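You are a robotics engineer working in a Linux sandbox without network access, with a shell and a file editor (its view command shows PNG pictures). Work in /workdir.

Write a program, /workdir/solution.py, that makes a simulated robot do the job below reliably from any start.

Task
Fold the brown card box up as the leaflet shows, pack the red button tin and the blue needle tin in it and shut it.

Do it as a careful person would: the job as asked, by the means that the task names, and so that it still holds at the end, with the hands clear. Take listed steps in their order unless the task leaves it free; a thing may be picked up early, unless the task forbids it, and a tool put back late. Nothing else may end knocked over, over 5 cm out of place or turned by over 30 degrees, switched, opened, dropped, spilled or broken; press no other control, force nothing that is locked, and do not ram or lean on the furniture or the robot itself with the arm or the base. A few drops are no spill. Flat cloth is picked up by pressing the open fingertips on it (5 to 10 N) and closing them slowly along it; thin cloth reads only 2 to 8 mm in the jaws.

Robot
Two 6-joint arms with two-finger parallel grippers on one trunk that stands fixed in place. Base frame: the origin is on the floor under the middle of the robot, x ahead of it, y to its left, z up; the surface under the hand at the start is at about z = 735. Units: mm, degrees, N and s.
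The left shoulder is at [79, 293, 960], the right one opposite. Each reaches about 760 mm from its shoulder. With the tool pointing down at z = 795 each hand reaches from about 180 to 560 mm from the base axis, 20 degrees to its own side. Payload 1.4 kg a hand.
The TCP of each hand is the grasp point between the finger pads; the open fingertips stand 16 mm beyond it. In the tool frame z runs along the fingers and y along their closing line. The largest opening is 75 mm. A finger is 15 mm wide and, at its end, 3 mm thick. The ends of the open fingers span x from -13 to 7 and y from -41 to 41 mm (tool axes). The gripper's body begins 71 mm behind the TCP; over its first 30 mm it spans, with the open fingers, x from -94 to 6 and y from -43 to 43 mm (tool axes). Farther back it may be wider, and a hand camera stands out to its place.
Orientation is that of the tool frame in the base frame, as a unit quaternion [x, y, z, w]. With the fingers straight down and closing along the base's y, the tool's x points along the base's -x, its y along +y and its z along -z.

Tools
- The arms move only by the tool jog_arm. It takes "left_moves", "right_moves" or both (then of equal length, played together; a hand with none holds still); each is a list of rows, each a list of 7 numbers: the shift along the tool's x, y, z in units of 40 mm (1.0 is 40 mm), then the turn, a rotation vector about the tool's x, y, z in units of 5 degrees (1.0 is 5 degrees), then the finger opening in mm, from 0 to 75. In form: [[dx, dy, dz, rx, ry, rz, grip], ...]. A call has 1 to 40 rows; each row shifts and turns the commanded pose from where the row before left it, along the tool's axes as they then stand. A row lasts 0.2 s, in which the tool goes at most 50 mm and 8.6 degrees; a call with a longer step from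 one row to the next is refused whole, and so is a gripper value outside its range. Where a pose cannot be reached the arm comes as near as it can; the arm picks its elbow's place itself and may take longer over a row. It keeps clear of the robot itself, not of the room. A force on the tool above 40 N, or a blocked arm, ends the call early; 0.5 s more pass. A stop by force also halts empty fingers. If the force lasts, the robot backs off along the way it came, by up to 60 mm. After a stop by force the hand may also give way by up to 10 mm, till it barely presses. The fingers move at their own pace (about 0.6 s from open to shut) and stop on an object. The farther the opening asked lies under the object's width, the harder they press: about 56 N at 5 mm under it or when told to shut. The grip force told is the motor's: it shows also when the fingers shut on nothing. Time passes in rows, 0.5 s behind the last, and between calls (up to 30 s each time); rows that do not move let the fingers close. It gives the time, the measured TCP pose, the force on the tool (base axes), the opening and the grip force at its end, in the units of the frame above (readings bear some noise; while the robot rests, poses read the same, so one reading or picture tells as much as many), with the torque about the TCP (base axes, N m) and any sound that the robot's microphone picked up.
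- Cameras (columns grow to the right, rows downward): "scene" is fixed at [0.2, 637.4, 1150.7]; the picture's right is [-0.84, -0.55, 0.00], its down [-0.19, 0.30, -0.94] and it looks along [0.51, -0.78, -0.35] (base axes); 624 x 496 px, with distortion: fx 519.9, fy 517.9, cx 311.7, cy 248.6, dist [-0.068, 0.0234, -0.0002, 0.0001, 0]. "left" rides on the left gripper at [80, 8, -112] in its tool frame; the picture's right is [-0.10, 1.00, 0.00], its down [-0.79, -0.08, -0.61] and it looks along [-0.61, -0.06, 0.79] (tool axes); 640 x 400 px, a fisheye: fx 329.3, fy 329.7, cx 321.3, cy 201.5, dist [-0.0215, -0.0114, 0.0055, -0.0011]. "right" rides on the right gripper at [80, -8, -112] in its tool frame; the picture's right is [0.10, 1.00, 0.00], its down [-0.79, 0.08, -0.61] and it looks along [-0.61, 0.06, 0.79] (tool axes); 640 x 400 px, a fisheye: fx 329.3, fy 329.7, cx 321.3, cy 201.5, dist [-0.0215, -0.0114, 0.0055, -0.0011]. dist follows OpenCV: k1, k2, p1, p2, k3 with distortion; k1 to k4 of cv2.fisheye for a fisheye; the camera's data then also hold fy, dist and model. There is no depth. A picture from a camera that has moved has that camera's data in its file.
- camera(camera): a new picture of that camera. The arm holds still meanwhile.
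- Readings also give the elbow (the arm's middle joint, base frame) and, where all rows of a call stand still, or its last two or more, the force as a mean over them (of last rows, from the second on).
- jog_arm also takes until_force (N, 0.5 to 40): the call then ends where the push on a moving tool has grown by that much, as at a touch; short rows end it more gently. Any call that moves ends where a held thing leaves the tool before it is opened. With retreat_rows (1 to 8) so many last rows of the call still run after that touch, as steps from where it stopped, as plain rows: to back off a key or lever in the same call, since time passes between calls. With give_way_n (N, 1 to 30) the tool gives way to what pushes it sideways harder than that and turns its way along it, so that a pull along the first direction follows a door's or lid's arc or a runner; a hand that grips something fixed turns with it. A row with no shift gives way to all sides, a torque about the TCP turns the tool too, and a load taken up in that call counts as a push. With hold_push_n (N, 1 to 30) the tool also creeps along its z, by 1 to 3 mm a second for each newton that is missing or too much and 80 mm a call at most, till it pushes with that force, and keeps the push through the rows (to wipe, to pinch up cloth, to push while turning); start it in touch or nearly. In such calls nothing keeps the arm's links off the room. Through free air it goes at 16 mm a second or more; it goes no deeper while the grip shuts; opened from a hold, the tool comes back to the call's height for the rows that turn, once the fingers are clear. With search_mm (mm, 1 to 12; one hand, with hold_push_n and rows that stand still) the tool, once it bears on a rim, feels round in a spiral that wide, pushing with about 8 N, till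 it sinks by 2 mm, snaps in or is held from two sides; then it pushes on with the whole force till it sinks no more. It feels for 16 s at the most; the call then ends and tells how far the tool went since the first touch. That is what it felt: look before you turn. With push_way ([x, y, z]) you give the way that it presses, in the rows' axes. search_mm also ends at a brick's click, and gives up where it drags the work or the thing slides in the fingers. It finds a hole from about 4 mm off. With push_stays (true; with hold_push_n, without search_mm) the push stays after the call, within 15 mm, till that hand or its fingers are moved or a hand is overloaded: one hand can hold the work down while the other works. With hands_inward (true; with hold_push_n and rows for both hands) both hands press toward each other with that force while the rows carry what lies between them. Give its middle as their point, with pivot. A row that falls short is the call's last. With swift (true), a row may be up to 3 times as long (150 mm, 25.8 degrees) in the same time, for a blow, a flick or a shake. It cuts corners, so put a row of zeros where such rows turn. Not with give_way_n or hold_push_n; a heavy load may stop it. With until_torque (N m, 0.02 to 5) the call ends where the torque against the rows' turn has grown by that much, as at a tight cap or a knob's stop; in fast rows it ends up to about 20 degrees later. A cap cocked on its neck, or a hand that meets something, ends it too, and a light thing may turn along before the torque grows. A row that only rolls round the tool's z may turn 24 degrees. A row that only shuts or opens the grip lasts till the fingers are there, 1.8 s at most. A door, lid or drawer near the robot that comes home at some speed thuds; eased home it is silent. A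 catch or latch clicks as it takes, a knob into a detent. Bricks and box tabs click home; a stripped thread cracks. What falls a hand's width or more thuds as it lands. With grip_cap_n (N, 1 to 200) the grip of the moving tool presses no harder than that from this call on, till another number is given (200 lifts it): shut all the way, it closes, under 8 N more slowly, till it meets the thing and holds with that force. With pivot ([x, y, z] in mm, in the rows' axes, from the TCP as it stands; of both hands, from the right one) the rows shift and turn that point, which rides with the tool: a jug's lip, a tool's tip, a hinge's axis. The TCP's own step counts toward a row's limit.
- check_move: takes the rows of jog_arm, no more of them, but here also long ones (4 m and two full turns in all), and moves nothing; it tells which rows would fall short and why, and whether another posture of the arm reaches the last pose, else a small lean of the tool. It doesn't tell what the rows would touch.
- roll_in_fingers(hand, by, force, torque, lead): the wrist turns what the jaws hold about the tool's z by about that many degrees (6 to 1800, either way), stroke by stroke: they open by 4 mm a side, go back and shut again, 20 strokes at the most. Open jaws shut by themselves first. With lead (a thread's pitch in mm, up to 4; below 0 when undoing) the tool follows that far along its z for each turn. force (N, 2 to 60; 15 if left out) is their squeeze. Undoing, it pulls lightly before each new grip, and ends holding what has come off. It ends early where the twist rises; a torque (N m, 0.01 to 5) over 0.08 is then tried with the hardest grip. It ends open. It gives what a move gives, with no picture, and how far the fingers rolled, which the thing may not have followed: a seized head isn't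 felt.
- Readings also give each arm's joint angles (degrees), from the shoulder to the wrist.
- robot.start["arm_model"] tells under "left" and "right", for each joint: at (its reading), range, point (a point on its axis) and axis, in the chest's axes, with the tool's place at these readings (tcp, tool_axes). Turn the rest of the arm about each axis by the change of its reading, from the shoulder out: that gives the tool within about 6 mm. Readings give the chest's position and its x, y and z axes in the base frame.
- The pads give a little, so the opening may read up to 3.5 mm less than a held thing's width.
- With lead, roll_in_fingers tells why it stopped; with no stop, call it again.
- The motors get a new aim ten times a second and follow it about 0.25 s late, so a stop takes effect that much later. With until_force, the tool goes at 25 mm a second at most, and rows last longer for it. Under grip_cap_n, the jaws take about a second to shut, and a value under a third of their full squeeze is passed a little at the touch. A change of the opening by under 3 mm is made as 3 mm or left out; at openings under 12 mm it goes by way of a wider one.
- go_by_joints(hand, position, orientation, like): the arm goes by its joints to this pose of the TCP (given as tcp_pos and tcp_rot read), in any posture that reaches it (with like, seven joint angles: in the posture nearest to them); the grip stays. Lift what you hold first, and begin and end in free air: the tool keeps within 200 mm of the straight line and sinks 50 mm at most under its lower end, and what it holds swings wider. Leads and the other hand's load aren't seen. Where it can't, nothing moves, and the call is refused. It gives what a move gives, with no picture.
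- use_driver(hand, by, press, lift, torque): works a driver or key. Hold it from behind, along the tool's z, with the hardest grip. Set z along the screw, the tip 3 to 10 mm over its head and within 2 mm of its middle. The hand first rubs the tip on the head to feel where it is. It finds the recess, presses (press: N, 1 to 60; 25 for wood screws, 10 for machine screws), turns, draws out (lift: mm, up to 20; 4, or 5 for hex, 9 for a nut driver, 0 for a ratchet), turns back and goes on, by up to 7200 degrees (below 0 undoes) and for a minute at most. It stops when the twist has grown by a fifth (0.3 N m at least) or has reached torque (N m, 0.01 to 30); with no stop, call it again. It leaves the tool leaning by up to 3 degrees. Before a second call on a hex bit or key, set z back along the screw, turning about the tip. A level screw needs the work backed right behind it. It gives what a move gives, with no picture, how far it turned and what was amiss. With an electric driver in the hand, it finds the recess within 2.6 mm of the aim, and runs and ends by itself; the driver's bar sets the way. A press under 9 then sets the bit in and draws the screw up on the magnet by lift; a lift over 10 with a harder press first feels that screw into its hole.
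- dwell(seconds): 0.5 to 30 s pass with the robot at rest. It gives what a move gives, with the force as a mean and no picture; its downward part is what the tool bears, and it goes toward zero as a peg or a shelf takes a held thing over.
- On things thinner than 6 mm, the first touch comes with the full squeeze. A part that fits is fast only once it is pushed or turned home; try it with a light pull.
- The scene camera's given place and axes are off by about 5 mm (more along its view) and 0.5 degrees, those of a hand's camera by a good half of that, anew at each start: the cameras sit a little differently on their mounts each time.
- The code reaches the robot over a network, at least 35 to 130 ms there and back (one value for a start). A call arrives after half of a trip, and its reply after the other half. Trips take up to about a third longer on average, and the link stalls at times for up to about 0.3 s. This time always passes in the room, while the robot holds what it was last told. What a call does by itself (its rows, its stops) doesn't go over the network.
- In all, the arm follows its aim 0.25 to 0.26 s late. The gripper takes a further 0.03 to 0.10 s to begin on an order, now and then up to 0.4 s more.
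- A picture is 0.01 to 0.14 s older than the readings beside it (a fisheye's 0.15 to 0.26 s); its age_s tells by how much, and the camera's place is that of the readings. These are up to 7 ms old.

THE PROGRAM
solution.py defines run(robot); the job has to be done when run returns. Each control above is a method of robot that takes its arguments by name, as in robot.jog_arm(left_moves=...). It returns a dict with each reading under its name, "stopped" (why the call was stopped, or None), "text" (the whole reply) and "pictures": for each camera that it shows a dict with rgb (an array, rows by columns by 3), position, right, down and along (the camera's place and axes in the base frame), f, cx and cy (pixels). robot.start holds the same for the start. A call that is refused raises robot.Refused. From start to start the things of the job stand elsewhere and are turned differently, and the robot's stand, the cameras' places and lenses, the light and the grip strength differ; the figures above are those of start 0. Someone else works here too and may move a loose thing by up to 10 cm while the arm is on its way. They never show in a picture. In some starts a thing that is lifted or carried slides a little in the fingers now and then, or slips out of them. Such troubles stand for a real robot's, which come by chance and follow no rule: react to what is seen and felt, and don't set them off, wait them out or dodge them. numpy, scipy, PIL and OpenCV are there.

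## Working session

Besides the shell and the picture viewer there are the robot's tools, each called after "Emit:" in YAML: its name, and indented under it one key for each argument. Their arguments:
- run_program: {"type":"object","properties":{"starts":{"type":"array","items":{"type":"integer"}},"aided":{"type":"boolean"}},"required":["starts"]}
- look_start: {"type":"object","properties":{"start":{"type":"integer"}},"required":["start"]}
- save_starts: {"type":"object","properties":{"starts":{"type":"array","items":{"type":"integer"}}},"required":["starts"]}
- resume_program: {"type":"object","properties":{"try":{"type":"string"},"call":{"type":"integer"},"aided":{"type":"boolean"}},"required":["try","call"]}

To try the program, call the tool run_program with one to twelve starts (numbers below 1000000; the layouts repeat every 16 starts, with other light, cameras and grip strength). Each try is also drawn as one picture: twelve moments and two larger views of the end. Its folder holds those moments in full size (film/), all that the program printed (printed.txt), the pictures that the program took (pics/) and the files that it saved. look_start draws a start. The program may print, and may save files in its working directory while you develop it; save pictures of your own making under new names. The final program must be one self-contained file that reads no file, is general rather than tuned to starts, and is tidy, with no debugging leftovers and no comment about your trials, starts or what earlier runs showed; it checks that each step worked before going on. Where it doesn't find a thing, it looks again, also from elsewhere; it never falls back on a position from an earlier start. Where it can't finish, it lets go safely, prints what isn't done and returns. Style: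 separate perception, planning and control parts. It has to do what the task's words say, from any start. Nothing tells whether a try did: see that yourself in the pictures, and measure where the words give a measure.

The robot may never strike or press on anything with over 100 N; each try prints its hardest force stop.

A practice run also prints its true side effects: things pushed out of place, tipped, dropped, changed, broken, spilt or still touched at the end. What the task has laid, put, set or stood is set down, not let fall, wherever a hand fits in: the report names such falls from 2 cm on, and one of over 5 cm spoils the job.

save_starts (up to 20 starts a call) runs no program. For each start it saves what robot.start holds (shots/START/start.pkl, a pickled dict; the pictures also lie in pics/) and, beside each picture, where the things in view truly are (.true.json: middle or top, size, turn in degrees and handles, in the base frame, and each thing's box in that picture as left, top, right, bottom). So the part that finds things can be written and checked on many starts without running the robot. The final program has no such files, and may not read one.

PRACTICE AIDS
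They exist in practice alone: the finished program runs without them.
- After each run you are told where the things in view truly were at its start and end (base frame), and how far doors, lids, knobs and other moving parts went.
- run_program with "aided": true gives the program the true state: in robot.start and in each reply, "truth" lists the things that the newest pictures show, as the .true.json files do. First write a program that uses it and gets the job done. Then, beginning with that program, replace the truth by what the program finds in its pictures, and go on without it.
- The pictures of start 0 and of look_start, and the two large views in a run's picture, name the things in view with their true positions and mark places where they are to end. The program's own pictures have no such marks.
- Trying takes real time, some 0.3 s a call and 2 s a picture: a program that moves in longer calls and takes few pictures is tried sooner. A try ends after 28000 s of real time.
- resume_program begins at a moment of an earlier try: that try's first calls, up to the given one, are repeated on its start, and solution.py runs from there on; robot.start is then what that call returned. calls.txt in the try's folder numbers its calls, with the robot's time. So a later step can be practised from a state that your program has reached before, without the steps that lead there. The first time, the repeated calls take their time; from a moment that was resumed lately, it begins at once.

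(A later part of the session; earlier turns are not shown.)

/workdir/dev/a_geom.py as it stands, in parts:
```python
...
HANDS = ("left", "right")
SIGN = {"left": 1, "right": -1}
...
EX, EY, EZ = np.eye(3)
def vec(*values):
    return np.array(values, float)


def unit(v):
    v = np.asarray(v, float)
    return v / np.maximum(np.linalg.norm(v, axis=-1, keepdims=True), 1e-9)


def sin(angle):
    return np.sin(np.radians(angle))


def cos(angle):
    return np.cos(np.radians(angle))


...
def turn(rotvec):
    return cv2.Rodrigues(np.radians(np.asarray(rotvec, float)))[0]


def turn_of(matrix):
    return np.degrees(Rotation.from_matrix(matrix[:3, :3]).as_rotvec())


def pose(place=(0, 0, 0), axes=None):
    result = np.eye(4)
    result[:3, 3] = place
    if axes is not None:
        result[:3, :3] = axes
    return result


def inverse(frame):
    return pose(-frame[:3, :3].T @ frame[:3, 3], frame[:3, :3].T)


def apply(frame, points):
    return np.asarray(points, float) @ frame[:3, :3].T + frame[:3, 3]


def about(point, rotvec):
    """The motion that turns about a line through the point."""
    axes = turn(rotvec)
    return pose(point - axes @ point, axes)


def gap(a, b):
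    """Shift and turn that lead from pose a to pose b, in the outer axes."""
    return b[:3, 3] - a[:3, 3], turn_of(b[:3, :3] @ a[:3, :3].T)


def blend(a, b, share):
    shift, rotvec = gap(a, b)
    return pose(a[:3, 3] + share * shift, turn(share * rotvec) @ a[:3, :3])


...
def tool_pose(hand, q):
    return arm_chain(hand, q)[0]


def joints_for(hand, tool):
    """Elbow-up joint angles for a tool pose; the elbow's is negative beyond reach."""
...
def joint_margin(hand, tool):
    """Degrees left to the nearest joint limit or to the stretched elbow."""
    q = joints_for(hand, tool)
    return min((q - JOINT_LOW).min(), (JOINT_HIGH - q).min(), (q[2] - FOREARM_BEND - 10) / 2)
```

```bash
cd /workdir; cat > dev/b_box.py <<'E'
# ---------------------------------------------------------------------------
# Model of the box. Its frame lies in the middle of the floor panel, with x
# toward the lid, y toward the left side and z up.
# ---------------------------------------------------------------------------

CARD = 3.0
HALF = 76.5
WALL = 49.0
EAR_X = 73.2
LID_X = HALF + WALL
FLAP_X = 268.5
WING_Y = 71.4
TOP_X, INNER_X = -125.7, -132.7


class Panel:
    """A flat piece of the blank; its first edge is the crease to its parent."""

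    def __init__(self, parent, outline):
        self.parent = parent
        self.outline = np.array(outline, float)
        a, b = self.outline[:2]
        self.pivot = np.append((a + b) / 2, 0)
        self.outward = np.append(unit([b[1] - a[1], a[0] - b[0]]), 0)
        if self.outward[:2] @ (self.outline.mean(0) - a) < 0:
            self.outward *= -1
        self.axis = np.cross(self.outward, EZ)


def make_panels():
    def both_halves(half):
        return [(half[0][0], -half[0][1])] + half + [(x, -y) for x, y in half[:0:-1]]

    panels = {
        "floor": Panel(None, both_halves([(-HALF, HALF), (HALF, HALF)])),
        "front": Panel("floor", both_halves([(-HALF, 76.0), (TOP_X, 76.0)])),
        "top": Panel("front", both_halves([(TOP_X, 73.5), (INNER_X, 73.5)])),
        "inner": Panel("top", both_halves([(INNER_X, 73.5), (-177.5, 70.5), (-177.5, 59), (-180.5, 56),
                                           (-180.5, 26), (-177.5, 23)])),
        "back": Panel("floor", both_halves([(HALF, 76.0), (LID_X, 76.0)])),
        "lid": Panel("back", both_halves([(LID_X, WING_Y), (FLAP_X, WING_Y)])),
        "flap": Panel("lid", both_halves([(FLAP_X, 67), (306, 55)])),
    }
    for hand, s in SIGN.items():
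        outlines = {
            "side": ("floor", [(-EAR_X, HALF), (EAR_X, HALF), (EAR_X, 125.5), (-EAR_X, 125.5)]),
            "front ear": (hand + " side", [(-EAR_X, 78.5), (-EAR_X, 124), (-112, 124), (-131.5, 114),
                                           (-131.5, 78.5)]),
            "back ear": (hand + " side", [(EAR_X, 78.5), (EAR_X, 124), (109, 124), (127.5, 114),
                                          (127.5, 78.5)]),
            "wing": ("lid", [(131, WING_Y), (258, WING_Y), (243, 112), (174, 112), (155, 102), (141, 91),
                             (133, 80)]),
        }
        for name, (parent, outline) in outlines.items():
            panels[f"{hand} {name}"] = Panel(parent, [(x, s * y) for x, y in outline])
    return panels


PANELS = make_panels()


def panel_frames(folds):
    """For each panel, the motion from its flat place to its folded place."""
    frames = {"floor": np.eye(4)}
    for name, panel in PANELS.items():
        if panel.parent:
            frames[name] = frames[panel.parent] @ about(panel.pivot, folds.get(name, 0.0) * panel.axis)
    return frames


# ---------------------------------------------------------------------------
# Perception
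# ---------------------------------------------------------------------------


class View:
    """A picture with its lens, and the camera's pose as the robot reads it."""

    def __init__(self, picture):
        self.rgb = np.asarray(picture["rgb"])
        self.fisheye = picture.get("model") == "fisheye"
        self.dist = np.append(picture.get("dist", []), np.zeros(5))[:5]
        self.focal = vec(picture["f"], picture.get("fy", picture["f"]))
        self.centre = vec(picture["cx"], picture["cy"])
        axes = np.column_stack([picture["right"], picture["down"], picture["along"]])
        self.read_pose = pose(picture["position"], Rotation.from_matrix(axes).as_matrix())

    def project(self, camera, points):
        """Pixels of points, for a camera pose given in the points' frame."""
        p = (np.asarray(points, float) - camera[:3, 3]) @ camera[:3, :3]
        k = self.dist
        radius = np.maximum(np.hypot(p[..., 0], p[..., 1]), 1e-9)
        angle = np.minimum(np.arctan2(radius, p[..., 2]), 1.5)
        if self.fisheye:
            a2 = angle * angle
            size = angle * (1 + a2 * (k[0] + a2 * (k[1] + a2 * (k[2] + a2 * k[3]))))
        else:
            a2 = np.tan(angle) ** 2
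            size = np.tan(angle) * (1 + a2 * (k[0] + a2 * (k[1] + a2 * k[4])))
            size = np.where(angle > 0.9, 9.0, size)
        return self.centre + self.focal * p[..., :2] * (size / radius)[..., None]


E
cat > dev/rig0.py <<'E'
import pickle, time
np.set_printoptions(suppress=True, precision=1, linewidth=200)
def aim(az,tilt,roll=0):
    return turn(az*EZ)@turn(-tilt*EY)@np.diag([-1.,1,-1])@turn(roll*EZ)
SHORT={'front wall':'front','wall top':'top','inner wall':'inner','back wall':'back','lid flap':'flap','left lid wing':'left wing','right lid wing':'right wing'}
def truth_state(tr):
    B=None;f={}
    for t in tr:
        if t['name']=='brown card box': B=(t['centre'],t['yaw']+90,t['tilt'])
        elif 'now' in t: n=t['name'][15:]; f[SHORT.get(n,n)]=t['now']
    return B,f
def brief(tr):
    B,f=truth_state(tr)
    return str(B)+' '+' '.join(f"{''.join(w[0] for w in k.split()) if ' ' in k else k}={v:.0f}" for k,v in sorted(f.items()) if abs(v)>0.5)
class Rig:
    def __init__(s,robot):
        s.r=robot; s.last=robot.start; s.log=[]
        s.cmd={h:s.read(h) for h in HANDS}
        s.grip={h:75. for h in HANDS}
    def read(s,h): return pose(s.last[h+'_tcp_pos'],Rotation.from_quat(s.last[h+'_tcp_rot']).as_matrix())
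    def q(s,h): return np.delete(s.last[h+'_joint angles'],2)
    def move(s,tg,step=30,ang=7,grip={},say=True,**kw):
        s.grip.update(grip)
        tg={h:(v if isinstance(v,list) else [v]) for h,v in tg.items()}
        m=max(len(v) for v in tg.values()); path={h:[s.cmd[h]] for h in tg}
        for k in range(m):
            seg={h:(path[h][-1],v[min(k,len(v)-1)]) for h,v in tg.items()}
            n=max(1,*[int(np.ceil(max(np.linalg.norm(gap(*g)[0])/step,np.linalg.norm(gap(*g)[1])/ang))) for g in seg.values()])
            for h in tg: path[h]+=[blend(*seg[h],(i+1)/n) for i in range(n)]
        rows={}
        for h,p in path.items():
            mg=min(joint_margin(h,x) for x in p[1:])
            if mg<1: print('MARGIN',h,mg,joints_for(h,p[-1]))
            d=[inverse(a)@b for a,b in zip(p,p[1:])]
            rows[h]=[[*map(float,x[:3,3]/40),*map(float,turn_of(x)/5),float(s.grip[h])] for x in d]
        n=len(rows[h])
        for i in range(0,n,40):
            s.last=s.r.jog_arm(**{h+'_moves':rows[h][i:i+40] for h in rows},**kw)
            if s.last['stopped']: break
        for h in tg:
            s.cmd[h]=path[h][-1]
            if say: print(h[0],s.last['clock'],'at',s.read(h)[:3,3],'err',*gap(s.cmd[h],s.read(h)),'F',s.last[h+'_force'],s.last['stopped'] or '')
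            if s.last['stopped']: s.cmd[h]=s.read(h)
        return s.last
    def pic(s,c):
        r=s.r.camera(camera=c); s.log.append(dict(cam=c,pic=r['pictures'][c],truth=r.get('truth'),read={k:v for k,v in s.last.items() if k not in('pictures','truth','text')})); return r
E
cat dev/a_geom.py dev/b_box.py dev/rig0.py - > solution.py <<'E'
def run(robot):
    g=Rig(robot)
    (c,yaw,_),f=truth_state(robot.start['truth'])
    B=pose([c[0],c[1],736.5],turn(yaw*EZ))
    rng=np.random.default_rng(1)
    park={h:pose([250,330*SIGN[h],950],aim(0,0)) for h in HANDS}
    g.move(park)
    for h in HANDS:
        n=0
        while n<14:
            T=pose(apply(B,[rng.uniform(-120,120),rng.uniform(-60,120)*SIGN[h],rng.uniform(50,190)]),aim(rng.uniform(-130,20)*SIGN[h],rng.uniform(0,50),rng.uniform(-100,100)))
            if min(joint_margin(h,blend(g.cmd[h],T,t)) for t in np.linspace(0.1,1,20))<4: continue
            cam=apply(T,[80,0,-112]);d=T[:3,:3]@vec(-.4,0,.9);hit=cam+d*(736-cam[2])/d[2]
            if d[2]>-.4 or np.linalg.norm(hit-B[:3,3])>90: continue
            g.move({h:T},say=False); g.last=robot.dwell(seconds=0.5); g.pic(h); n+=1
            print(*gap(T,g.read(h)),g.last[h+'_force'])
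        g.move({h:park[h]},say=False)
    pickle.dump(g.log,open('log.pkl','wb'))
    print(' '*2000)
E
```

```text
(no output)
```

Emit:
run_program:
  starts: [5,9]
  aided: true

```text
start 5: the program ran to its end; ended at 117 s after 87 calls; force stops 0; side effects: none; picture: runs/003_start5/film.png
truly, at the start (base frame, mm): brown card box middle [351.0, -72.0, 736.0], turned -87.0 degrees; red button tin middle [330.0, 204.0, 744.0], turned -74.0 degrees; brown card box inside top [352.0, -71.0, 738.0], turned -87.0 degrees; blue needle tin middle [306.0, -283.0, 744.0], turned -101.0 degrees; brown card box left side middle [344.0, 29.0, 736.0], turned to -0.0 degrees (shut 90.0, open 0.0); brown card box left front ear middle [242.0, 23.0, 736.0], turned to -0.0 degrees (shut 90.0, open 0.0); brown card box left back ear middle [445.0, 35.0, 736.0], turned to 0.0 degrees (shut 90.0, open 0.0); brown card box front wall middle [249.0, -78.0, 736.0], turned to -0.0 degrees (shut 90.0, open 0.0); brown card box right front ear middle [254.0, -179.0, 736.0], turned to -0.0 degrees (shut 90.0, open 0.0); brown card box right side middle [357.0, -173.0, 736.0], turned to -0.0 degrees (shut 90.0, open 0.0); brown card box wall top middle [222.0, -79.0, 736.0], turned to -0.0 degrees (shut 90.0, open 0.0); brown card box back wall middle [452.0, -65.0, 736.0], turned to -0.0 degrees (shut 90.0, open 0.0); brown card box inner wall middle [194.0, -81.0, 736.0], turned to 0.0 degrees (shut 90.0, open 0.0); brown card box left lid wing middle [545.0, 31.0, 736.0], turned to 0.0 degrees (shut 90.0, open 0.0); brown card box right back ear middle [457.0, -166.0, 736.0], turned to 0.0 degrees (shut 90.0, open 0.0); brown card box lid middle [547.0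, -60.0, 736.0], turned to 0.0 degrees (shut 90.0, open 0.0)
truly, at the end (base frame, mm): brown card box middle [351.0, -72.0, 736.0], turned -87.0 degrees; red button tin middle [330.0, 204.0, 744.0], turned -74.0 degrees; brown card box inside top [352.0, -71.0, 738.0], turned -87.0 degrees; blue needle tin middle [306.0, -283.0, 744.0], turned -101.0 degrees; brown card box right front ear middle [254.0, -179.0, 736.0], turned to -0.0 degrees (shut 90.0, open 0.0); brown card box right side middle [357.0, -173.0, 736.0], turned to -0.0 degrees (shut 90.0, open 0.0); brown card box inner wall middle [194.0, -81.0, 736.0], turned to 0.0 degrees (shut 90.0, open 0.0); brown card box wall top middle [222.0, -79.0, 736.0], turned to -0.0 degrees (shut 90.0, open 0.0); brown card box front wall middle [249.0, -78.0, 736.0], turned to -0.0 degrees (shut 90.0, open 0.0); small orange t-shirt middle [501.0, 518.0, 766.0], its own corners (two of the hem, then the upper outer ends) [[469.0, 507.0, 744.0], [495.0, 500.0, 736.0], [559.0, 432.0, 736.0], [474.0, 618.0, 737.0]], the middle of its top edge [545.0, 535.0, 737.0], 21% lying open; brown card box left front ear middle [242.0, 23.0, 736.0], turned to -0.0 degrees (shut 90.0, open 0.0); brown card box right back ear middle [457.0, -166.0, 736.0], turned to 0.0 degrees (shut 90.0, open 0.0); brown card box left side middle [344.0, 29.0, 736.0], turned to -0.0 degrees (shut 90.0, open 0.0); brown card box left back ear middle [445.0, 35.0, 736.0], turned to 0.0 degrees (shut 90.0, open 0.0); brown card box back wall middle [452.0, -65.0, 736.0], turned to -0.0 degrees (shut 90.0, open 0.0)
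truly, parts that move: brown card box left side turns from 90 (shut) to 0 (open) degrees: -0 at the start, -0 to -0 on the way, -0 at the end; brown card box left front ear turns from 90 (shut) to 0 (open) degrees: -0 at the start, -0 to -0 on the way, -0 at the end; brown card box left back ear turns from 90 (shut) to 0 (open) degrees: 0 at the start, 0 to 0 on the way, 0 at the end; brown card box front wall turns from 90 (shut) to 0 (open) degrees: -0 at the start, -0 to -0 on the way, -0 at the end; brown card box right front ear turns from 90 (shut) to 0 (open) degrees: -0 at the start, -0 to -0 on the way, -0 at the end; brown card box right side turns from 90 (shut) to 0 (open) degrees: -0 at the start, -0 to -0 on the way, -0 at the end; brown card box wall top turns from 90 (shut) to 0 (open) degrees: -0 at the start, -0 to -0 on the way, -0 at the end; brown card box back wall turns from 90 (shut) to 0 (open) degrees: -0 at the start, -0 to -0 on the way, -0 at the end
-0.6  0.3] [-3.2, -0.5, -0.3]
[-1.   1.1  0.6] [0.3 0.7 0.1] [1.3, 1.4, 0.7]
[-0.5  1.   0.8] [-0.   0.2  0.6] [0.6, 0.2, 1.1]
[ 1.6 -4.5 -0.6] [ 2.1  0.4 -7.8] [1.4, 3.0, -0.5]
[ 2.2 -4.7 -1.2] [ 1.7  0.4 -7.3] [1.1, 0.9, 0.2]
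[ 4.8 -6.2  0.1] [ 1.9  0.  -7.3] [-1.9, -0.8, 0.2]
[ 0.7 -5.4 -1.7] [ 1.8  0.7 -8. ] [1.0, 2.8, -1.8]
[ -2.9 -13.2  -3.1] [ 2.4  0.5 -7. ] [-1.7, -2.4, 0.4]
[11.2 -7.6  2. ] [  3.    1.8 -18.1] [0.9, 0.5, -0.9]
[-20.2 -68.   -9.1] [  3.4   1.6 -18.1] [-5.1, -0.1, -0.5]

start 9: the program ran to its end; ended at 114 s after 87 calls; force stops 0; side effects: none; picture: runs/003_start9/film.png
truly, at the start (base frame, mm): brown card box middle [343.0, -89.0, 736.0], turned -82.0 degrees; red button tin middle [312.0, 124.0, 744.0], turned -109.0 degrees; brown card box inside top [344.0, -89.0, 738.0], turned -82.0 degrees; blue needle tin middle [298.0, -319.0, 744.0], turned -74.0 degrees; brown card box left front ear middle [227.0, -3.0, 736.0], turned to -0.0 degrees (shut 90.0, open 0.0); brown card box left side middle [329.0, 11.0, 736.0], turned to -0.0 degrees (shut 90.0, open 0.0); brown card box front wall middle [242.0, -103.0, 736.0], turned to -0.0 degrees (shut 90.0, open 0.0); brown card box wall top middle [215.0, -107.0, 736.0], turned to -0.0 degrees (shut 90.0, open 0.0); brown card box inner wall middle [187.0, -110.0, 736.0], turned to 0.0 degrees (shut 90.0, open 0.0); brown card box left back ear middle [428.0, 25.0, 736.0], turned to 0.0 degrees (shut 90.0, open 0.0); brown card box back wall middle [443.0, -75.0, 736.0], turned to -0.0 degrees (shut 90.0, open 0.0); brown card box right side middle [356.0, -189.0, 736.0], turned to -0.0 degrees (shut 90.0, open 0.0); brown card box right front ear middle [255.0, -203.0, 736.0], turned to -0.0 degrees (shut 90.0, open 0.0); brown card box right back ear middle [456.0, -175.0, 736.0], turned to 0.0 degrees (shut 90.0, open 0.0); brown card box left lid wing middle [529.0, 28.0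, 736.0], turned to 0.0 degrees (shut 90.0, open 0.0); brown card box lid middle [538.0, -62.0, 736.0], turned to 0.0 degrees (shut 90.0, open 0.0)
truly, at the end (base frame, mm): brown card box middle [343.0, -89.0, 736.0], turned -82.0 degrees; red button tin middle [312.0, 124.0, 744.0], turned -109.0 degrees; brown card box inside top [344.0, -89.0, 738.0], turned -82.0 degrees; blue needle tin middle [298.0, -319.0, 744.0], turned -74.0 degrees; brown card box right front ear middle [255.0, -203.0, 736.0], turned to -0.0 degrees (shut 90.0, open 0.0); brown card box right side middle [356.0, -189.0, 736.0], turned to -0.0 degrees (shut 90.0, open 0.0); brown card box wall top middle [215.0, -107.0, 736.0], turned to -0.0 degrees (shut 90.0, open 0.0); brown card box inner wall middle [187.0, -110.0, 736.0], turned to 0.0 degrees (shut 90.0, open 0.0); brown card box front wall middle [242.0, -103.0, 736.0], turned to -0.0 degrees (shut 90.0, open 0.0); small orange t-shirt middle [501.0, 468.0, 766.0], its own corners (two of the hem, then the upper outer ends) [[469.0, 457.0, 744.0], [495.0, 450.0, 736.0], [559.0, 382.0, 736.0], [474.0, 568.0, 737.0]], the middle of its top edge [545.0, 485.0, 737.0], 21% lying open; brown card box right back ear middle [456.0, -175.0, 736.0], turned to 0.0 degrees (shut 90.0, open 0.0); brown card box left side middle [329.0, 11.0, 736.0], turned to -0.0 degrees (shut 90.0, open 0.0); brown card box back wall middle [443.0, -75.0, 736.0], turned to -0.0 degrees (shut 90.0, open 0.0); brown card box left front ear middle [227.0, -3.0, 736.0], turned to -0.0 degrees (shut 90.0, open 0.0); brown card box left back ear middle [428.0, 25.0, 736.0], turned to 0.0 degrees (shut 90.0, open 0.0)
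truly, parts that move: brown card box left front ear turns from 90 (shut) to 0 (open) degrees: -0 at the start, -0 to -0 on the way, -0 at the end; brown card box left side turns from 90 (shut) to 0 (open) degrees: -0 at the start, -0 to -0 on the way, -0 at the end; brown card box front wall turns from 90 (shut) to 0 (open) degrees: -0 at the start, -0 to -0 on the way, -0 at the end; brown card box wall top turns from 90 (shut) to 0 (open) degrees: -0 at the start, -0 to -0 on the way, -0 at the end; brown card box inner wall turns from 90 (shut) to 0 (open) degrees: 0 at the start, 0 to 0 on the way, 0 at the end; brown card box left back ear turns from 90 (shut) to 0 (open) degrees: 0 at the start, 0 to 0 on the way, 0 at the end; brown card box back wall turns from 90 (shut) to 0 (open) degrees: -0 at the start, -0 to -0 on the way, -0 at the end; brown card box right side turns from 90 (shut) to 0 (open) degrees: -0 at the start, -0 to -0 on the way, -0 at the end
-1.1, -0.6]
[-0.8  0.7  1. ] [ 0.1  0.6 -0.3] [1.3, 0.5, 0.1]
[ 0.2  2.4 -0.8] [-0.2  0.3  0.6] [-0.9, 0.4, 1.1]
[ 3.6 -7.1 -2. ] [  2.9   0.6 -11.9] [0.8, 1.4, -0.8]
[ 5.6 -6.1 -1.3] [  3.    0.7 -11.2] [1.5, 2.1, -0.9]
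[ 8.6 -8.  -0.2] [  3.2   0.1 -10.7] [-2.5, -1.2, -0.4]
[ 1.1 -8.4 -1.9] [  2.7   0.9 -11.4] [2.0, 1.3, -0.5]
[ -2.  -18.7  -3.8] [  3.4   0.5 -11.2] [-2.6, -1.0, 0.9]
[  7.4 -11.5  -2.6] [  3.    0.4 -11.7] [-0.7, -1.7, -1.5]
[14.5 -1.8 11.3] [ 1.6  6.5 -9.7] [1.4, 0.6, -0.7]
```

```bash
cd /workdir; head -28 runs/003_start9/printed.txt | cut -c1-70 | paste - - ; cat > dev/t1.py <<'E'
exec(open('dev/a_geom.py').read()+open('dev/b_box.py').read()+open('dev/rig0.py').read())
L=pickle.load(open('runs/003_start9/log.pkl','rb'))
for k in (20,21,26,27): print(L[k]['read']['right_joint angles'],L[k]['read']['right_tcp_pos'])
B=pose([343,-89,736.5],turn(8*EZ))
ims=[]
for e in L[0:28:5]:
    v=View(e['pic']);im=v.rgb.copy()
    for p in PANELS.values():
        o=np.c_[p.outline,np.full(len(p.outline),1.5)]
        P=np.concatenate([np.linspace(a,b,8) for a,b in zip(o,np.roll(o,-1,0))])
        cv2.polylines(im,[(v.project(v.read_pose,apply(B,P))*16).astype(np.int32)],True,(255,0,255),1,cv2.LINE_AA,4)
    ims.append(im)
    if 0: print((inverse(pose(e['read'][e['cam']+'_tcp_pos'],Rotation.from_quat(e['read'][e['cam']+'_tcp_rot']).as_matrix()))@v.read_pose).round(4).tolist())
cv2.imwrite('v/a.png',cv2.resize(np.vstack([np.hstack(ims[:3]),np.hstack(ims[3:6])])[...,::-1],None,fx=.7,fy=.7,interpolation=cv2.INTER_AREA))
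np.set_printoptions(precision=4)
for h in HANDS:
    print(np.mean([inverse(tool_pose(h,np.delete(e['read'][h+'_joint angles'],2)))@View(e['pic']).read_pose for e in L if e['cam']==h],0))
np.set_printoptions(precision=2)
for i in range(0,16,3):
    s=pickle.load(open(f'shots/{i}/start.pkl','rb'))
    print([np.r_[(M:=inverse(tool_pose(h,np.delete(s['arm_model'][h]['at'],2)))@View(s['pictures'][h]).read_pose)[:3,3],M[:3,2]] for h in HANDS])
E
python3 dev/t1.py
```

```text
l 2.8 at [249.8 330.  950.1] err [-0.2  0.   0.1] [0.5 0.1 0.2] F [2.6	r 2.8 at [ 248.3 -330.2  948.6] err [-1.7 -0.2 -1.4] [ 0.   0.3 -0.3] 
[0.4 0.3 0.2] [-0.1  0.1  0.6] [-2.1, 3.2, -0.1]	[-1.4  0.4 -2.7] [0.  0.3 0.2] [0.5, 0.1, -2.6]
[-0.1 -0.  -0.9] [ 0.1 -0.1 -0.1] [0.8, 0.3, 0.3]	[-0.1  0.2 -1.4] [0.  0.6 0.4] [1.2, -3.3, -1.0]
[ 0.4  2.4 -0.4] [-0.3 -0.1  0.6] [-1.5, 1.7, 0.2]	[-0.2 -0.5  1. ] [-0.1 -0.2  0. ] [-3.3, 2.7, 0.6]
[ 0.7  0.2 -2.5] [0.1 0.4 0.3] [0.3, -3.1, -0.3]	[ 0.   0.2 -0.7] [ 0.5 -0.1  0.2] [1.4, -2.5, 0.2]
[2.1 0.6 2.1] [ 0.3 -0.  -0.3] [-3.7, 4.7, -0.5]	[ 0.4  0.8 -1.5] [0.3 0.3 0.5] [2.5, -3.3, -1.1]
[-0.8 -0.1  0.9] [-0.1  0.3 -0. ] [0.5, -1.4, -1.5]	[-0.   2.   0.2] [ 0.2 -0.1 -0.2] [-1.1, 1.6, 1.4]
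[2.3 0.8 0.4] [-0.  -0.2  0.5] [-0.9, 1.7, 1.2]	[1.1 1.7 0.5] [ 0.1 -0.5  0.3] [-2.4, 0.9, 0.3]
[-0.1 -0.  -1.4] [ 0.1  0.4 -0.2] [-0.7, -2.6, 1.3]	[ 0.8 -1.4 -1.4] [-0.2  0.4  0.5] [2.0, 2.3, -0.3]
[ 1.8 -0.6  0.9] [-0.2 -0.3  0.4] [-3.5, -2.0, -0.2]	[-0.7 -2.3 -3.3] [-0.5  0.2  0.4] [2.5, 2.3, 0.0]
[ 1.5 -0.8  0.2] [-0.1 -0.4  0.2] [-2.0, -1.1, -0.6]	[-0.8  0.7  1. ] [ 0.1  0.6 -0.3] [1.3, 0.5, 0.1]
[ 0.2  2.4 -0.8] [-0.2  0.3  0.6] [-0.9, 0.4, 1.1]	[ 3.6 -7.1 -2. ] [  2.9   0.6 -11.9] [0.8, 1.4, -0.8]
[ 5.6 -6.1 -1.3] [  3.    0.7 -11.2] [1.5, 2.1, -0.9]	[ 8.6 -8.  -0.2] [  3.2   0.1 -10.7] [-2.5, -1.2, -0.4]
[ 1.1 -8.4 -1.9] [  2.7   0.9 -11.4] [2.0, 1.3, -0.5]	[ -2.  -18.7  -3.8] [  3.4   0.5 -11.2] [-2.6, -1.0, 0.9]
[39.8, 2.4, 0.0, 142.0, 17.4, 108.1, 3.9] [286.2, -175.5, 824.6]
[52.3, -5.7, 0.0, 151.0, 10.3, 99.4, -66.4] [273.0, -134.0, 837.2]
[37.7, 6.0, 0.0, 126.0, 38.5, 76.1, -71.6] [295.0, -118.8, 858.6]
[50.5, -1.1, 0.0, 150.7, 4.9, 90.9, -58.9] [264.9, -114.8, 817.0]
[[  -0.0959   -0.7866   -0.6099   81.6757]
 [   0.9954   -0.0758   -0.0587    9.236 ]
 [  -0.       -0.6128    0.7903 -110.8432]
 [   0.        0.        0.        1.    ]]
[[   0.0993   -0.7866   -0.6094   79.8336]
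 [   0.9951    0.0787    0.0605   -9.2726]
 [   0.0004   -0.6124    0.7905 -110.8624]
 [   0.        0.        0.        1.    ]]
[array([  81.79,    9.15, -110.76,   -0.61,   -0.06,    0.79]), array([  79.99,   -9.46, -110.95,   -0.61,    0.06,    0.79])]
[array([  81.74,    9.25, -110.72,   -0.61,   -0.06,    0.79]), array([  79.85,   -9.27, -110.64,   -0.61,    0.06,    0.79])]
[array([  81.61,    9.07, -110.85,   -0.61,   -0.06,    0.79]), array([  80.07,   -9.7 , -110.87,   -0.61,    0.06,    0.79])]
[array([  81.73,    9.11, -110.72,   -0.61,   -0.06,    0.79]), array([  79.99,   -9.59, -111.02,   -0.61,    0.06,    0.79])]
[array([  81.77,    8.97, -110.86,   -0.61,   -0.06,    0.79]), array([  79.91,   -9.26, -111.08,   -0.61,    0.06,    0.79])]
[array([  81.65,    9.29, -110.86,   -0.61,   -0.06,    0.79]), array([  80.07,   -9.31, -111.06,   -0.61,    0.06,    0.79])]
```

View /workdir/v/a.png

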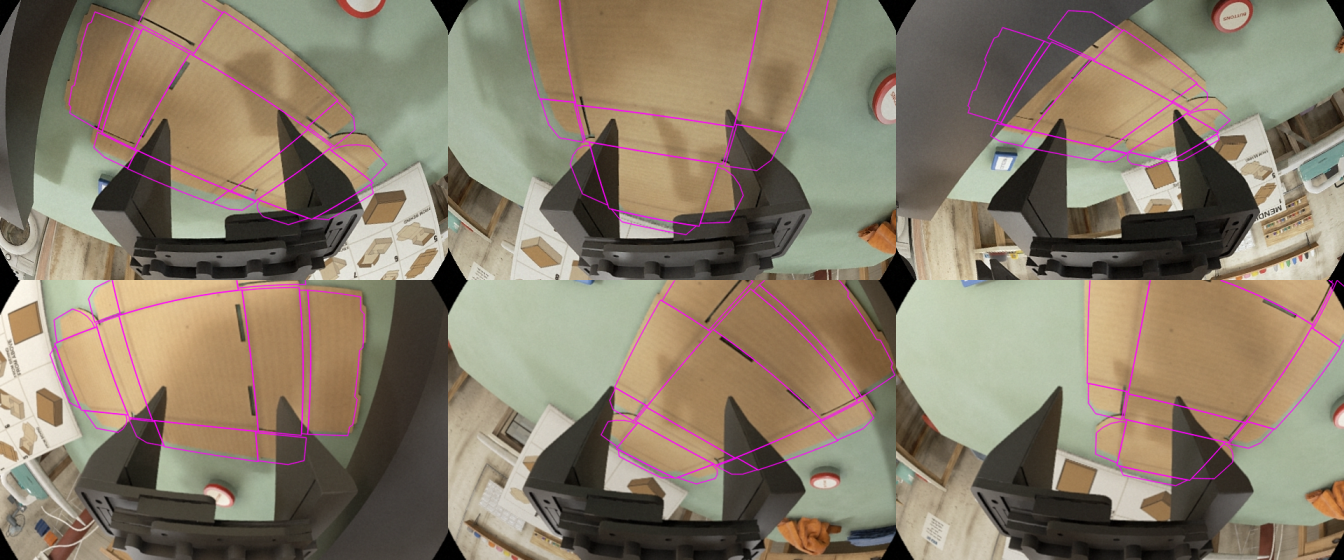

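```bash
cd /workdir; cat dev/a_geom.py dev/b_box.py dev/rig0.py - > solution.py <<'E'
def run(robot):
    g=Rig(robot)
    (c,yaw,_),f=truth_state(robot.start['truth'])
    B=pose([c[0],c[1],736.5],turn(yaw*EZ))
    def tip(p,R,off=(0,0,16)): return B@pose(vec(*p)-R@vec(*off),R)
    def look(c='right'): print('   >>',brief(g.pic(c)['truth']))
    RL=aim(-45,20); RR=aim(90,35)
    g.move({'left':tip((0,30,150),RL),'right':tip((0,-140,150),RR)},grip={'left':0,'right':0})
    g.move({'left':tip((0,30,20),RL),'right':tip((0,-140,20),RR)})
    for z in range(10,-11,-3):
        g.move({'left':tip((0,30,z),RL),'right':tip((0,-140,z),RR)})
    look();look('scene')
    g.move({'right':tip((0,-140,-4),RR)})
    for y in range(-135,-114,5):
        g.move({'right':tip((0,y,-4),RR)},step=2.5)
    look()
    for a in (10,20,35,60,90):
        g.move({'right':tip((0,-76.5-40*cos(a),40*sin(a)),RR)},step=2.5); look()
    look('scene')
    g.move({'right':tip((0,-140,40),RR)},step=10); look()
    robot.dwell(seconds=20); look('scene')
    pickle.dump(g.log,open('log.pkl','wb'))
E
echo "    print('.'*900)" >> solution.py
```

```text
(no output)
```

Emit:
run_program:
  starts: [1]
  aided: true

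```text
start 1: the program ran to its end; ended at 49 s after 33 calls; force stops 0; side effects: kit box is still touched; picture: runs/004_start1/film.png
truly, at the start (base frame, mm): brown card box middle [425.0, -14.0, 736.0], turned -98.0 degrees; red button tin middle [391.0, 259.0, 744.0], turned -91.0 degrees; brown card box inside top [427.0, -14.0, 738.0], turned -98.0 degrees; blue needle tin middle [417.0, -256.0, 744.0], turned -70.0 degrees; small orange t-shirt middle [601.0, 568.0, 766.0], its own corners (two of the hem, then the upper outer ends) [[569.0, 557.0, 744.0], [595.0, 550.0, 736.0], [659.0, 482.0, 736.0], [574.0, 668.0, 737.0]], the middle of its top edge [645.0, 585.0, 737.0], 21% lying open; brown card box left front ear middle [337.0, 100.0, 736.0], turned to -0.0 degrees (shut 90.0, open 0.0); brown card box right front ear middle [310.0, -101.0, 736.0], turned to -0.0 degrees (shut 90.0, open 0.0); small folded t-shirt middle [408.0, 827.0, 766.0], turned -89.0 degrees
truly, at the end (base frame, mm): brown card box middle [426.0, -15.0, 736.0], turned -98.0 degrees; red button tin middle [391.0, 259.0, 744.0], turned -91.0 degrees; brown card box inside top [428.0, -15.0, 738.0], turned -98.0 degrees; blue needle tin middle [417.0, -256.0, 744.0], turned -70.0 degrees; brown card box right side middle [412.0, -115.0, 736.0], turned to 0.0 degrees (shut 90.0, open 0.0); brown card box left side middle [439.0, 86.0, 736.0], turned to 0.0 degrees (shut 90.0, open 0.0); brown card box front wall middle [325.0, -1.0, 737.0], turned to 0.0 degrees (shut 90.0, open 0.0); brown card box back wall middle [526.0, -28.0, 736.0], turned to 0.0 degrees (shut 90.0, open 0.0); brown card box left front ear middle [338.0, 99.0, 737.0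], turned to -0.0 degrees (shut 90.0, open 0.0); brown card box right back ear middle [512.0, -128.0, 736.0], turned to 0.0 degrees (shut 90.0, open 0.0); brown card box right front ear middle [311.0, -101.0, 737.0], turned to -0.0 degrees (shut 90.0, open 0.0); brown card box left back ear middle [539.0, 72.0, 736.0], turned to 0.0 degrees (shut 90.0, open 0.0); brown card box wall top middle [298.0, 3.0, 737.0], turned to -0.0 degrees (shut 90.0, open 0.0); brown card box inner wall middle [271.0, 6.0, 737.0], turned to -0.0 degrees (shut 90.0, open 0.0); brown card box lid middle [621.0, -41.0, 737.0], turned to -0.0 degrees (shut 90.0, open 0.0); brown card box right lid wing middle [612.0, -131.0, 737.0], turned to -0.0 degrees (shut 90.0, open 0.0)
truly, parts that move: brown card box left front ear turns from 90 (shut) to 0 (open) degrees: -0 at the start, -0 to -0 on the way, -0 at the end; brown card box right front ear turns from 90 (shut) to 0 (open) degrees: -0 at the start, -0 to -0 on the way, -0 at the end; brown card box right side turns from 90 (shut) to 0 (open) degrees: -0 at the start, -0 to -0 on the way, 0 at the end; brown card box left side turns from 90 (shut) to 0 (open) degrees: -0 at the start, -0 to -0 on the way, 0 at the end; brown card box front wall turns from 90 (shut) to 0 (open) degrees: -0 at the start, -0 to -0 on the way, 0 at the end; brown card box right back ear turns from 90 (shut) to 0 (open) degrees: 0 at the start, 0 to 0 on the way, 0 at the end; brown card box back wall turns from 90 (shut) to 0 (open) degrees: -0 at the start, -0 to -0 on the way, 0 at the end; brown card box left back ear turns from 90 (shut) to 0 (open) degrees: 0 at the start, 0 to 0 on the way, 0 at the end
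.7  1.1 -0.4] F [-5.5, -9.1, 26.9] 
   >> ([425.0, -14.0, 736.0], -8.0, 0) 
   >> ([425.0, -14.0, 736.0], -8.0, 0) 
r 11.6 at [ 402.6 -160.7  751.4] err [-1.6  1.   5.8] [ 0.8  1.  -0.4] F [-4.0, -6.2, 18.5] 
r 12.8 at [ 402.1 -159.   751. ] err [-2.8 -2.2  5.4] [ 0.   1.3 -0.8] F [-4.2, -10.1, 23.4] 
r 13.8 at [ 402.3 -158.2  751.3] err [-3.3 -6.4  5.7] [-1.1  1.6 -1.1] F [-2.9, -12.6, 24.9] 
r 14.9 at [ 402.2 -157.1  750.8] err [ -4.1 -10.2   5.2] [-2.   1.8 -1.6] F [-5.3, -14.9, 30.7] 
r 15.9 at [ 401.8 -156.1  750.4] err [ -5.2 -14.2   4.8] [-3.3  2.1 -2. ] F [-4.8, -15.4, 32.1] 
r 17.0 at [ 400.6 -155.7  748.4] err [ -7.1 -18.7   2.8] [-4.5  2.5 -2.3] F [-5.9, -16.1, 32.9] 
   >> ([425.0, -14.0, 736.0], -8.0, 0) 
r 18.7 at [ 403.2 -155.5  753.6] err [ -4.4 -17.6  -3. ] [-4.7  1.8 -2.4] F [0.2, -10.8, 12.5] 
   >> ([425.0, -14.0, 736.0], -8.0, 0) 
r 19.9 at [ 405.1 -137.8  761.2] err [-2.7 -1.7 -2.1] [-0.8  0.7 -0.5] F [-1.2, -0.8, -1.1] 
   >> ([425.0, -14.0, 736.0], -8.0, 0) 
r 21.5 at [ 408.  -131.7  771.1] err [-0.5 -0.4 -1.4] [-0.4 -0.1  0.1] F [0.6, -0.4, -2.2] 
   >> ([425.0, -14.0, 736.0], -8.0, 0) 
r 23.5 at [ 410.3 -117.6  783.3] err [ 0.   1.  -0.9] [-0.  -0.1  0.1] F [-0.1, -0.7, -1.7] 
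   >> ([425.0, -14.0, 736.0], -8.0, 0) 
r 26.0 at [413.3 -96.2 791.2] err [0.2 2.6 1.6] [ 0.2 -0.2  0.2] F [-3.8, -1.9, 0.9] 
   >> ([426.0, -14.0, 736.0], -8.0, 0) 
   >> ([426.0, -14.0, 736.0], -8.0, 0) 
r 28.1 at [ 405.1 -159.7  789.3] err [ 0.9  2.  -0.3] [-0.4 -0.1 -0.3] F [3.4, 1.3, -1.6] 
   >> ([426.0, -14.0, 736.0], -8.0, 0) 
   >> ([426.0, -15.0, 736.0], -8.0, 0) 
....................................................................................................................................................................................................................................................................................................................................................................................................................................................................................................................................................................................................................................................................................................................................................................................................................................................................................................................................
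```

```bash
cd /workdir; d=$(ls -d runs/* | tail -1); grep -v '^\.\.\.' $d/printed.txt; ls $d/pics/*.png | xargs -n1 basename | tr '\n' ' '
```

```text
l 3.8 at [424.7  20.4 901.8] err [-1.2  0.3  0.3] [ 0.1 -0.1  0.4] F [-4.7, 3.1, -0.9] 
r 3.8 at [ 402.6 -161.7  900.3] err [-1.6  0.   0.7] [-0.1  0.2 -0.5] F [-2.6, -0.3, 0.2] 
l 5.3 at [425.3  20.3 772.5] err [-0.6  0.2  1. ] [ 0.2 -0.1  0.4] F [0.5, -0.4, 1.0] 
r 5.3 at [ 403.6 -161.1  770.4] err [-0.6  0.6  0.8] [-0.2  0.1 -0.3] F [-0.3, -0.6, 2.3] 
l 6.1 at [424.6  21.1 762.4] err [-1.3  1.   0.9] [0.1 0.  0.4] F [-0.2, -1.2, 2.3] 
r 6.1 at [ 402.8 -160.9  760.4] err [-1.4  0.8  0.8] [-0.2  0.2 -0.3] F [-0.7, -0.3, 2.1] 
l 6.8 at [425.1  21.4 758.8] err [-0.8  1.3  0.3] [0.1 0.  0.4] F [-1.8, 2.5, 2.0] 
r 6.8 at [ 402.9 -161.3  756.6] err [-1.3  0.4 -0. ] [-0.2  0.3 -0.2] F [-1.7, -0.3, 2.5] 
l 7.6 at [424.9  21.5 756.6] err [-1.   1.4  1.1] [ 0.3 -0.1  0.2] F [0.6, -0.2, 1.3] 
r 7.6 at [ 403.3 -161.6  753.8] err [-0.9  0.1  0.2] [-0.2  0.3 -0.2] F [-2.3, -0.2, 1.4] 
l 8.4 at [424.9  21.  754.4] err [-1.   0.9  1.9] [ 0.3 -0.1  0.2] F [-1.4, -0.5, 2.2] 
r 8.4 at [ 403.  -161.1  752.7] err [-1.2  0.6  2.1] [-0.2  0.4 -0.2] F [-5.5, -1.8, 7.6] 
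l 9.1 at [424.3  21.2 753.3] err [-1.6  1.1  3.8] [0.3 0.1 0.3] F [-0.1, -0.2, 8.0] 
r 9.1 at [ 402.6 -160.6  751.9] err [-1.6  1.1  4.3] [ 0.2  0.5 -0.2] F [-3.5, -2.7, 12.6] 
l 10.0 at [424.5  21.2 752.5] err [-1.4  1.1  6. ] [0.3 0.1 0.3] F [-4.5, 3.1, 13.4] 
r 10.0 at [ 402.3 -160.6  751.2] err [-1.9  1.1  6.6] [ 0.6  0.9 -0.3] F [-5.6, -6.1, 20.3] 
l 10.7 at [424.5  21.5 751.9] err [-1.4  1.4  8.4] [0.3 0.2 0.4] F [-6.4, 4.2, 18.5] 
r 10.7 at [ 402.  -160.5  750.3] err [-2.2  1.2  8.7] [ 0.7  1.1 -0.4] F [-5.5, -9.1, 26.9] 
   >> ([425.0, -14.0, 736.0], -8.0, 0) 
   >> ([425.0, -14.0, 736.0], -8.0, 0) 
r 11.6 at [ 402.6 -160.7  751.4] err [-1.6  1.   5.8] [ 0.8  1.  -0.4] F [-4.0, -6.2, 18.5] 
r 12.8 at [ 402.1 -159.   751. ] err [-2.8 -2.2  5.4] [ 0.   1.3 -0.8] F [-4.2, -10.1, 23.4] 
r 13.8 at [ 402.3 -158.2  751.3] err [-3.3 -6.4  5.7] [-1.1  1.6 -1.1] F [-2.9, -12.6, 24.9] 
r 14.9 at [ 402.2 -157.1  750.8] err [ -4.1 -10.2   5.2] [-2.   1.8 -1.6] F [-5.3, -14.9, 30.7] 
r 15.9 at [ 401.8 -156.1  750.4] err [ -5.2 -14.2   4.8] [-3.3  2.1 -2. ] F [-4.8, -15.4, 32.1] 
r 17.0 at [ 400.6 -155.7  748.4] err [ -7.1 -18.7   2.8] [-4.5  2.5 -2.3] F [-5.9, -16.1, 32.9] 
   >> ([425.0, -14.0, 736.0], -8.0, 0) 
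r 18.7 at [ 403.2 -155.5  753.6] err [ -4.4 -17.6  -3. ] [-4.7  1.8 -2.4] F [0.2, -10.8, 12.5] 
   >> ([425.0, -14.0, 736.0], -8.0, 0) 
r 19.9 at [ 405.1 -137.8  761.2] err [-2.7 -1.7 -2.1] [-0.8  0.7 -0.5] F [-1.2, -0.8, -1.1] 
   >> ([425.0, -14.0, 736.0], -8.0, 0) 
r 21.5 at [ 408.  -131.7  771.1] err [-0.5 -0.4 -1.4] [-0.4 -0.1  0.1] F [0.6, -0.4, -2.2] 
   >> ([425.0, -14.0, 736.0], -8.0, 0) 
r 23.5 at [ 410.3 -117.6  783.3] err [ 0.   1.  -0.9] [-0.  -0.1  0.1] F [-0.1, -0.7, -1.7] 
   >> ([425.0, -14.0, 736.0], -8.0, 0) 
r 26.0 at [413.3 -96.2 791.2] err [0.2 2.6 1.6] [ 0.2 -0.2  0.2] F [-3.8, -1.9, 0.9] 
   >> ([426.0, -14.0, 736.0], -8.0, 0) 
   >> ([426.0, -14.0, 736.0], -8.0, 0) 
r 28.1 at [ 405.1 -159.7  789.3] err [ 0.9  2.  -0.3] [-0.4 -0.1 -0.3] F [3.4, 1.3, -1.6] 
   >> ([426.0, -14.0, 736.0], -8.0, 0) 
   >> ([426.0, -15.0, 736.0], -8.0, 0) 
000_left.png 000_right.png 000_scene.png 012_right.png 013_scene.png 021_right.png 023_right.png 025_right.png 028_right.png 030_right.png 032_right.png 033_scene.png 035_right.png 038_scene.png 
```

```bash
cd /workdir; cat > dev/pre.py <<'E'
def run(robot):
    global g,B,R_
    R_=robot
    g=Rig(robot)
    tr=robot.start.get('truth') or []
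    if truth_state(tr)[0] is None: tr=robot.camera(camera='scene')['truth']
    (c,yaw,_),f=truth_state(tr)
    B=pose([c[0],c[1],736.5],turn(yaw*EZ))
    import sys,io,contextlib,traceback
    with open('out.txt','w') as fh, contextlib.redirect_stdout(fh):
        try: main(robot)
        except Exception: print(traceback.format_exc())
    pickle.dump(g.log,open('log.pkl','wb'))
def tip(p,R,off=(0,0,16)): return B@pose(vec(*p)-R@vec(*off),R)
def look(c='right'): print('   >>',brief(g.pic(c)['truth']))
def tr(): print('   >>',brief(g.last['truth']))
E
cat > mk.sh <<'E'
cd /workdir; cat dev/a_geom.py dev/b_box.py dev/rig0.py dev/pre.py - > solution.py
E
cat > out.sh <<'E'
cd /workdir; d=$(ls -d runs/* | tail -1); echo $d; cat $d/out.txt;  ls $d/pics/*.png | xargs -n1 basename | tr '\n' ' '
E
sh mk.sh <<'E'
def main(robot):
    RL=aim(-45,20); RR=aim(90,35)
    g.move({'left':tip((0,30,150),RL),'right':tip((0,-140,150),RR)},grip={'left':0,'right':0},say=0)
    g.move({'left':tip((0,30,20),RL),'right':tip((0,-140,20),RR)},say=0)
    g.move({'left':tip((0,30,-6),RL),'right':tip((0,-136,0),RR)},step=5)
    look()
    for y in range(-130,-114,5):
        g.move({'right':tip((0,y,0),RR)},step=2.5);tr()
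    look()
    for a in (10,20,35,60,90):
        g.move({'right':tip((0,-76.5-40*cos(a),40*sin(a)),RR)},step=2.5); tr()
    look('scene')
    g.move({'right':tip((0,-140,40),RR)},step=10); look()
    robot.dwell(seconds=20); look('scene')
E
```

```text
(no output)
```

Emit:
run_program:
  starts: [1]
  aided: true

```text
start 1: the program ran to its end; ended at 43 s after 19 calls; force stops 0; side effects: kit box is still touched; picture: runs/005_start1/film.png
truly, at the start (base frame, mm): brown card box middle [425.0, -14.0, 736.0], turned -98.0 degrees; red button tin middle [391.0, 259.0, 744.0], turned -91.0 degrees; brown card box inside top [427.0, -14.0, 738.0], turned -98.0 degrees; blue needle tin middle [417.0, -256.0, 744.0], turned -70.0 degrees; small orange t-shirt middle [601.0, 568.0, 766.0], its own corners (two of the hem, then the upper outer ends) [[569.0, 557.0, 744.0], [595.0, 550.0, 736.0], [659.0, 482.0, 736.0], [574.0, 668.0, 737.0]], the middle of its top edge [645.0, 585.0, 737.0], 21% lying open; brown card box left front ear middle [337.0, 100.0, 736.0], turned to -0.0 degrees (shut 90.0, open 0.0); brown card box right front ear middle [310.0, -101.0, 736.0], turned to -0.0 degrees (shut 90.0, open 0.0); small folded t-shirt middle [408.0, 827.0, 766.0], turned -89.0 degrees
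truly, at the end (base frame, mm): brown card box middle [426.0, -14.0, 736.0], turned -98.0 degrees; red button tin middle [391.0, 259.0, 744.0], turned -91.0 degrees; brown card box inside top [427.0, -15.0, 738.0], turned -98.0 degrees; blue needle tin middle [417.0, -256.0, 744.0], turned -70.0 degrees; brown card box left side middle [439.0, 86.0, 736.0], turned to 0.0 degrees (shut 90.0, open 0.0); brown card box right side middle [412.0, -115.0, 736.0], turned to 0.0 degrees (shut 90.0, open 0.0); brown card box front wall middle [325.0, -1.0, 737.0], turned to 0.0 degrees (shut 90.0, open 0.0); brown card box back wall middle [526.0, -28.0, 736.0], turned to 0.0 degrees (shut 90.0, open 0.0); brown card box left front ear middle [338.0, 99.0, 737.0], turned to -0.0 degrees (shut 90.0, open 0.0); brown card box right back ear middle [512.0, -128.0, 736.0], turned to 0.0 degrees (shut 90.0, open 0.0); brown card box left back ear middle [539.0, 72.0, 736.0], turned to 0.0 degrees (shut 90.0, open 0.0); brown card box right front ear middle [311.0, -101.0, 737.0], turned to -0.0 degrees (shut 90.0, open 0.0); brown card box wall top middle [298.0, 3.0, 737.0], turned to -0.0 degrees (shut 90.0, open 0.0); brown card box inner wall middle [270.0, 7.0, 737.0], turned to -0.0 degrees (shut 90.0, open 0.0); brown card box lid middle [621.0, -41.0, 737.0], turned to -0.0 degrees (shut 90.0, open 0.0); brown card box right lid wing middle [612.0, -131.0, 737.0], turned to -0.0 degrees (shut 90.0, open 0.0)
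truly, parts that move: brown card box left front ear turns from 90 (shut) to 0 (open) degrees: -0 at the start, -0 to -0 on the way, -0 at the end; brown card box right front ear turns from 90 (shut) to 0 (open) degrees: -0 at the start, -0 to -0 on the way, -0 at the end; brown card box right side turns from 90 (shut) to 0 (open) degrees: -0 at the start, -0 to -0 on the way, 0 at the end; brown card box left side turns from 90 (shut) to 0 (open) degrees: -0 at the start, -0 to -0 on the way, 0 at the end; brown card box front wall turns from 90 (shut) to 0 (open) degrees: -0 at the start, -0 to -0 on the way, 0 at the end; brown card box right back ear turns from 90 (shut) to 0 (open) degrees: 0 at the start, 0 to 0 on the way, 0 at the end; brown card box back wall turns from 90 (shut) to 0 (open) degrees: -0 at the start, -0 to -0 on the way, 0 at the end; brown card box left back ear turns from 90 (shut) to 0 (open) degrees: 0 at the start, 0 to 0 on the way, 0 at the end
```

```bash
sh /workdir/out.sh
```

```text
runs/005_start1
l 7.1 at [424.8  21.2 752.5] err [-1.1  1.1  7. ] [0.3 0.1 0.5] F [-2.3, 0.1, 14.6] 
r 7.1 at [ 404.9 -158.2  752.2] err [ 0.1 -0.4  2.6] [-0.1  0.2  0.1] F [-4.4, -3.1, 10.4] 
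   >> ([425.0, -14.0, 736.0], -8.0, 0) 
r 8.3 at [ 404.8 -157.   752.7] err [-0.8 -5.2  3.1] [-0.7  0.6 -0.5] F [1.5, -7.5, 11.2] 
   >> ([425.0, -14.0, 736.0], -8.0, 0) 
r 9.5 at [ 404.5 -155.6  752.3] err [-1.8 -8.7  2.7] [-1.8  0.9 -1. ] F [-3.3, -10.3, 18.3] 
   >> ([425.0, -14.0, 736.0], -8.0, 0) 
r 10.4 at [ 404.4 -154.7  752.2] err [ -2.6 -12.8   2.6] [-2.9  1.  -1.4] F [-4.2, -12.4, 21.6] 
   >> ([425.0, -14.0, 736.0], -8.0, 0) 
r 11.6 at [ 404.6 -153.9  751.8] err [ -3.1 -16.9   2.2] [-3.8  1.3 -1.7] F [-4.8, -14.9, 26.7] 
   >> ([425.0, -14.0, 736.0], -8.0, 0) 
   >> ([425.0, -14.0, 736.0], -8.0, 0) 
r 12.8 at [ 405.2 -154.1  753.9] err [ -2.4 -16.2  -2.7] [-4.2  1.  -1.7] F [1.7, -7.8, 7.8] 
   >> ([425.0, -14.0, 736.0], -8.0, 0) 
r 14.0 at [ 406.6 -137.8  762. ] err [-1.2 -1.7 -1.3] [-0.7  0.2 -0.1] F [0.2, 0.1, -2.7] 
   >> ([425.0, -14.0, 736.0], -8.0, 0) 
r 15.6 at [ 408.  -132.8  771. ] err [-0.5 -1.5 -1.5] [-0.4 -0.1  0.2] F [-1.4, -1.2, -0.7] 
   >> ([425.0, -14.0, 736.0], -8.0, 0) 
r 17.5 at [ 409.7 -117.7  783.6] err [-0.6  0.9 -0.6] [0.1 0.  0.4] F [0.1, -0.5, -2.9] 
   >> ([425.0, -14.0, 736.0], -8.0, 0) 
r 19.9 at [413.8 -98.  790.9] err [0.7 0.8 1.3] [ 0.3 -0.3  0.3] F [-3.1, -1.8, 1.3] 
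   >> ([425.0, -14.0, 736.0], -8.0, 0) 
   >> ([425.0, -14.0, 736.0], -8.0, 0) 
r 21.9 at [ 405.2 -160.5  789.5] err [ 1.   1.2 -0.1] [-0.4  0.  -0.1] F [0.8, 0.9, -2.5] 
   >> ([425.0, -14.0, 736.0], -8.0, 0) 
   >> ([426.0, -14.0, 736.0], -8.0, 0) 
000_left.png 000_right.png 000_scene.png 005_right.png 011_right.png 018_scene.png 020_right.png 023_scene.png 
```

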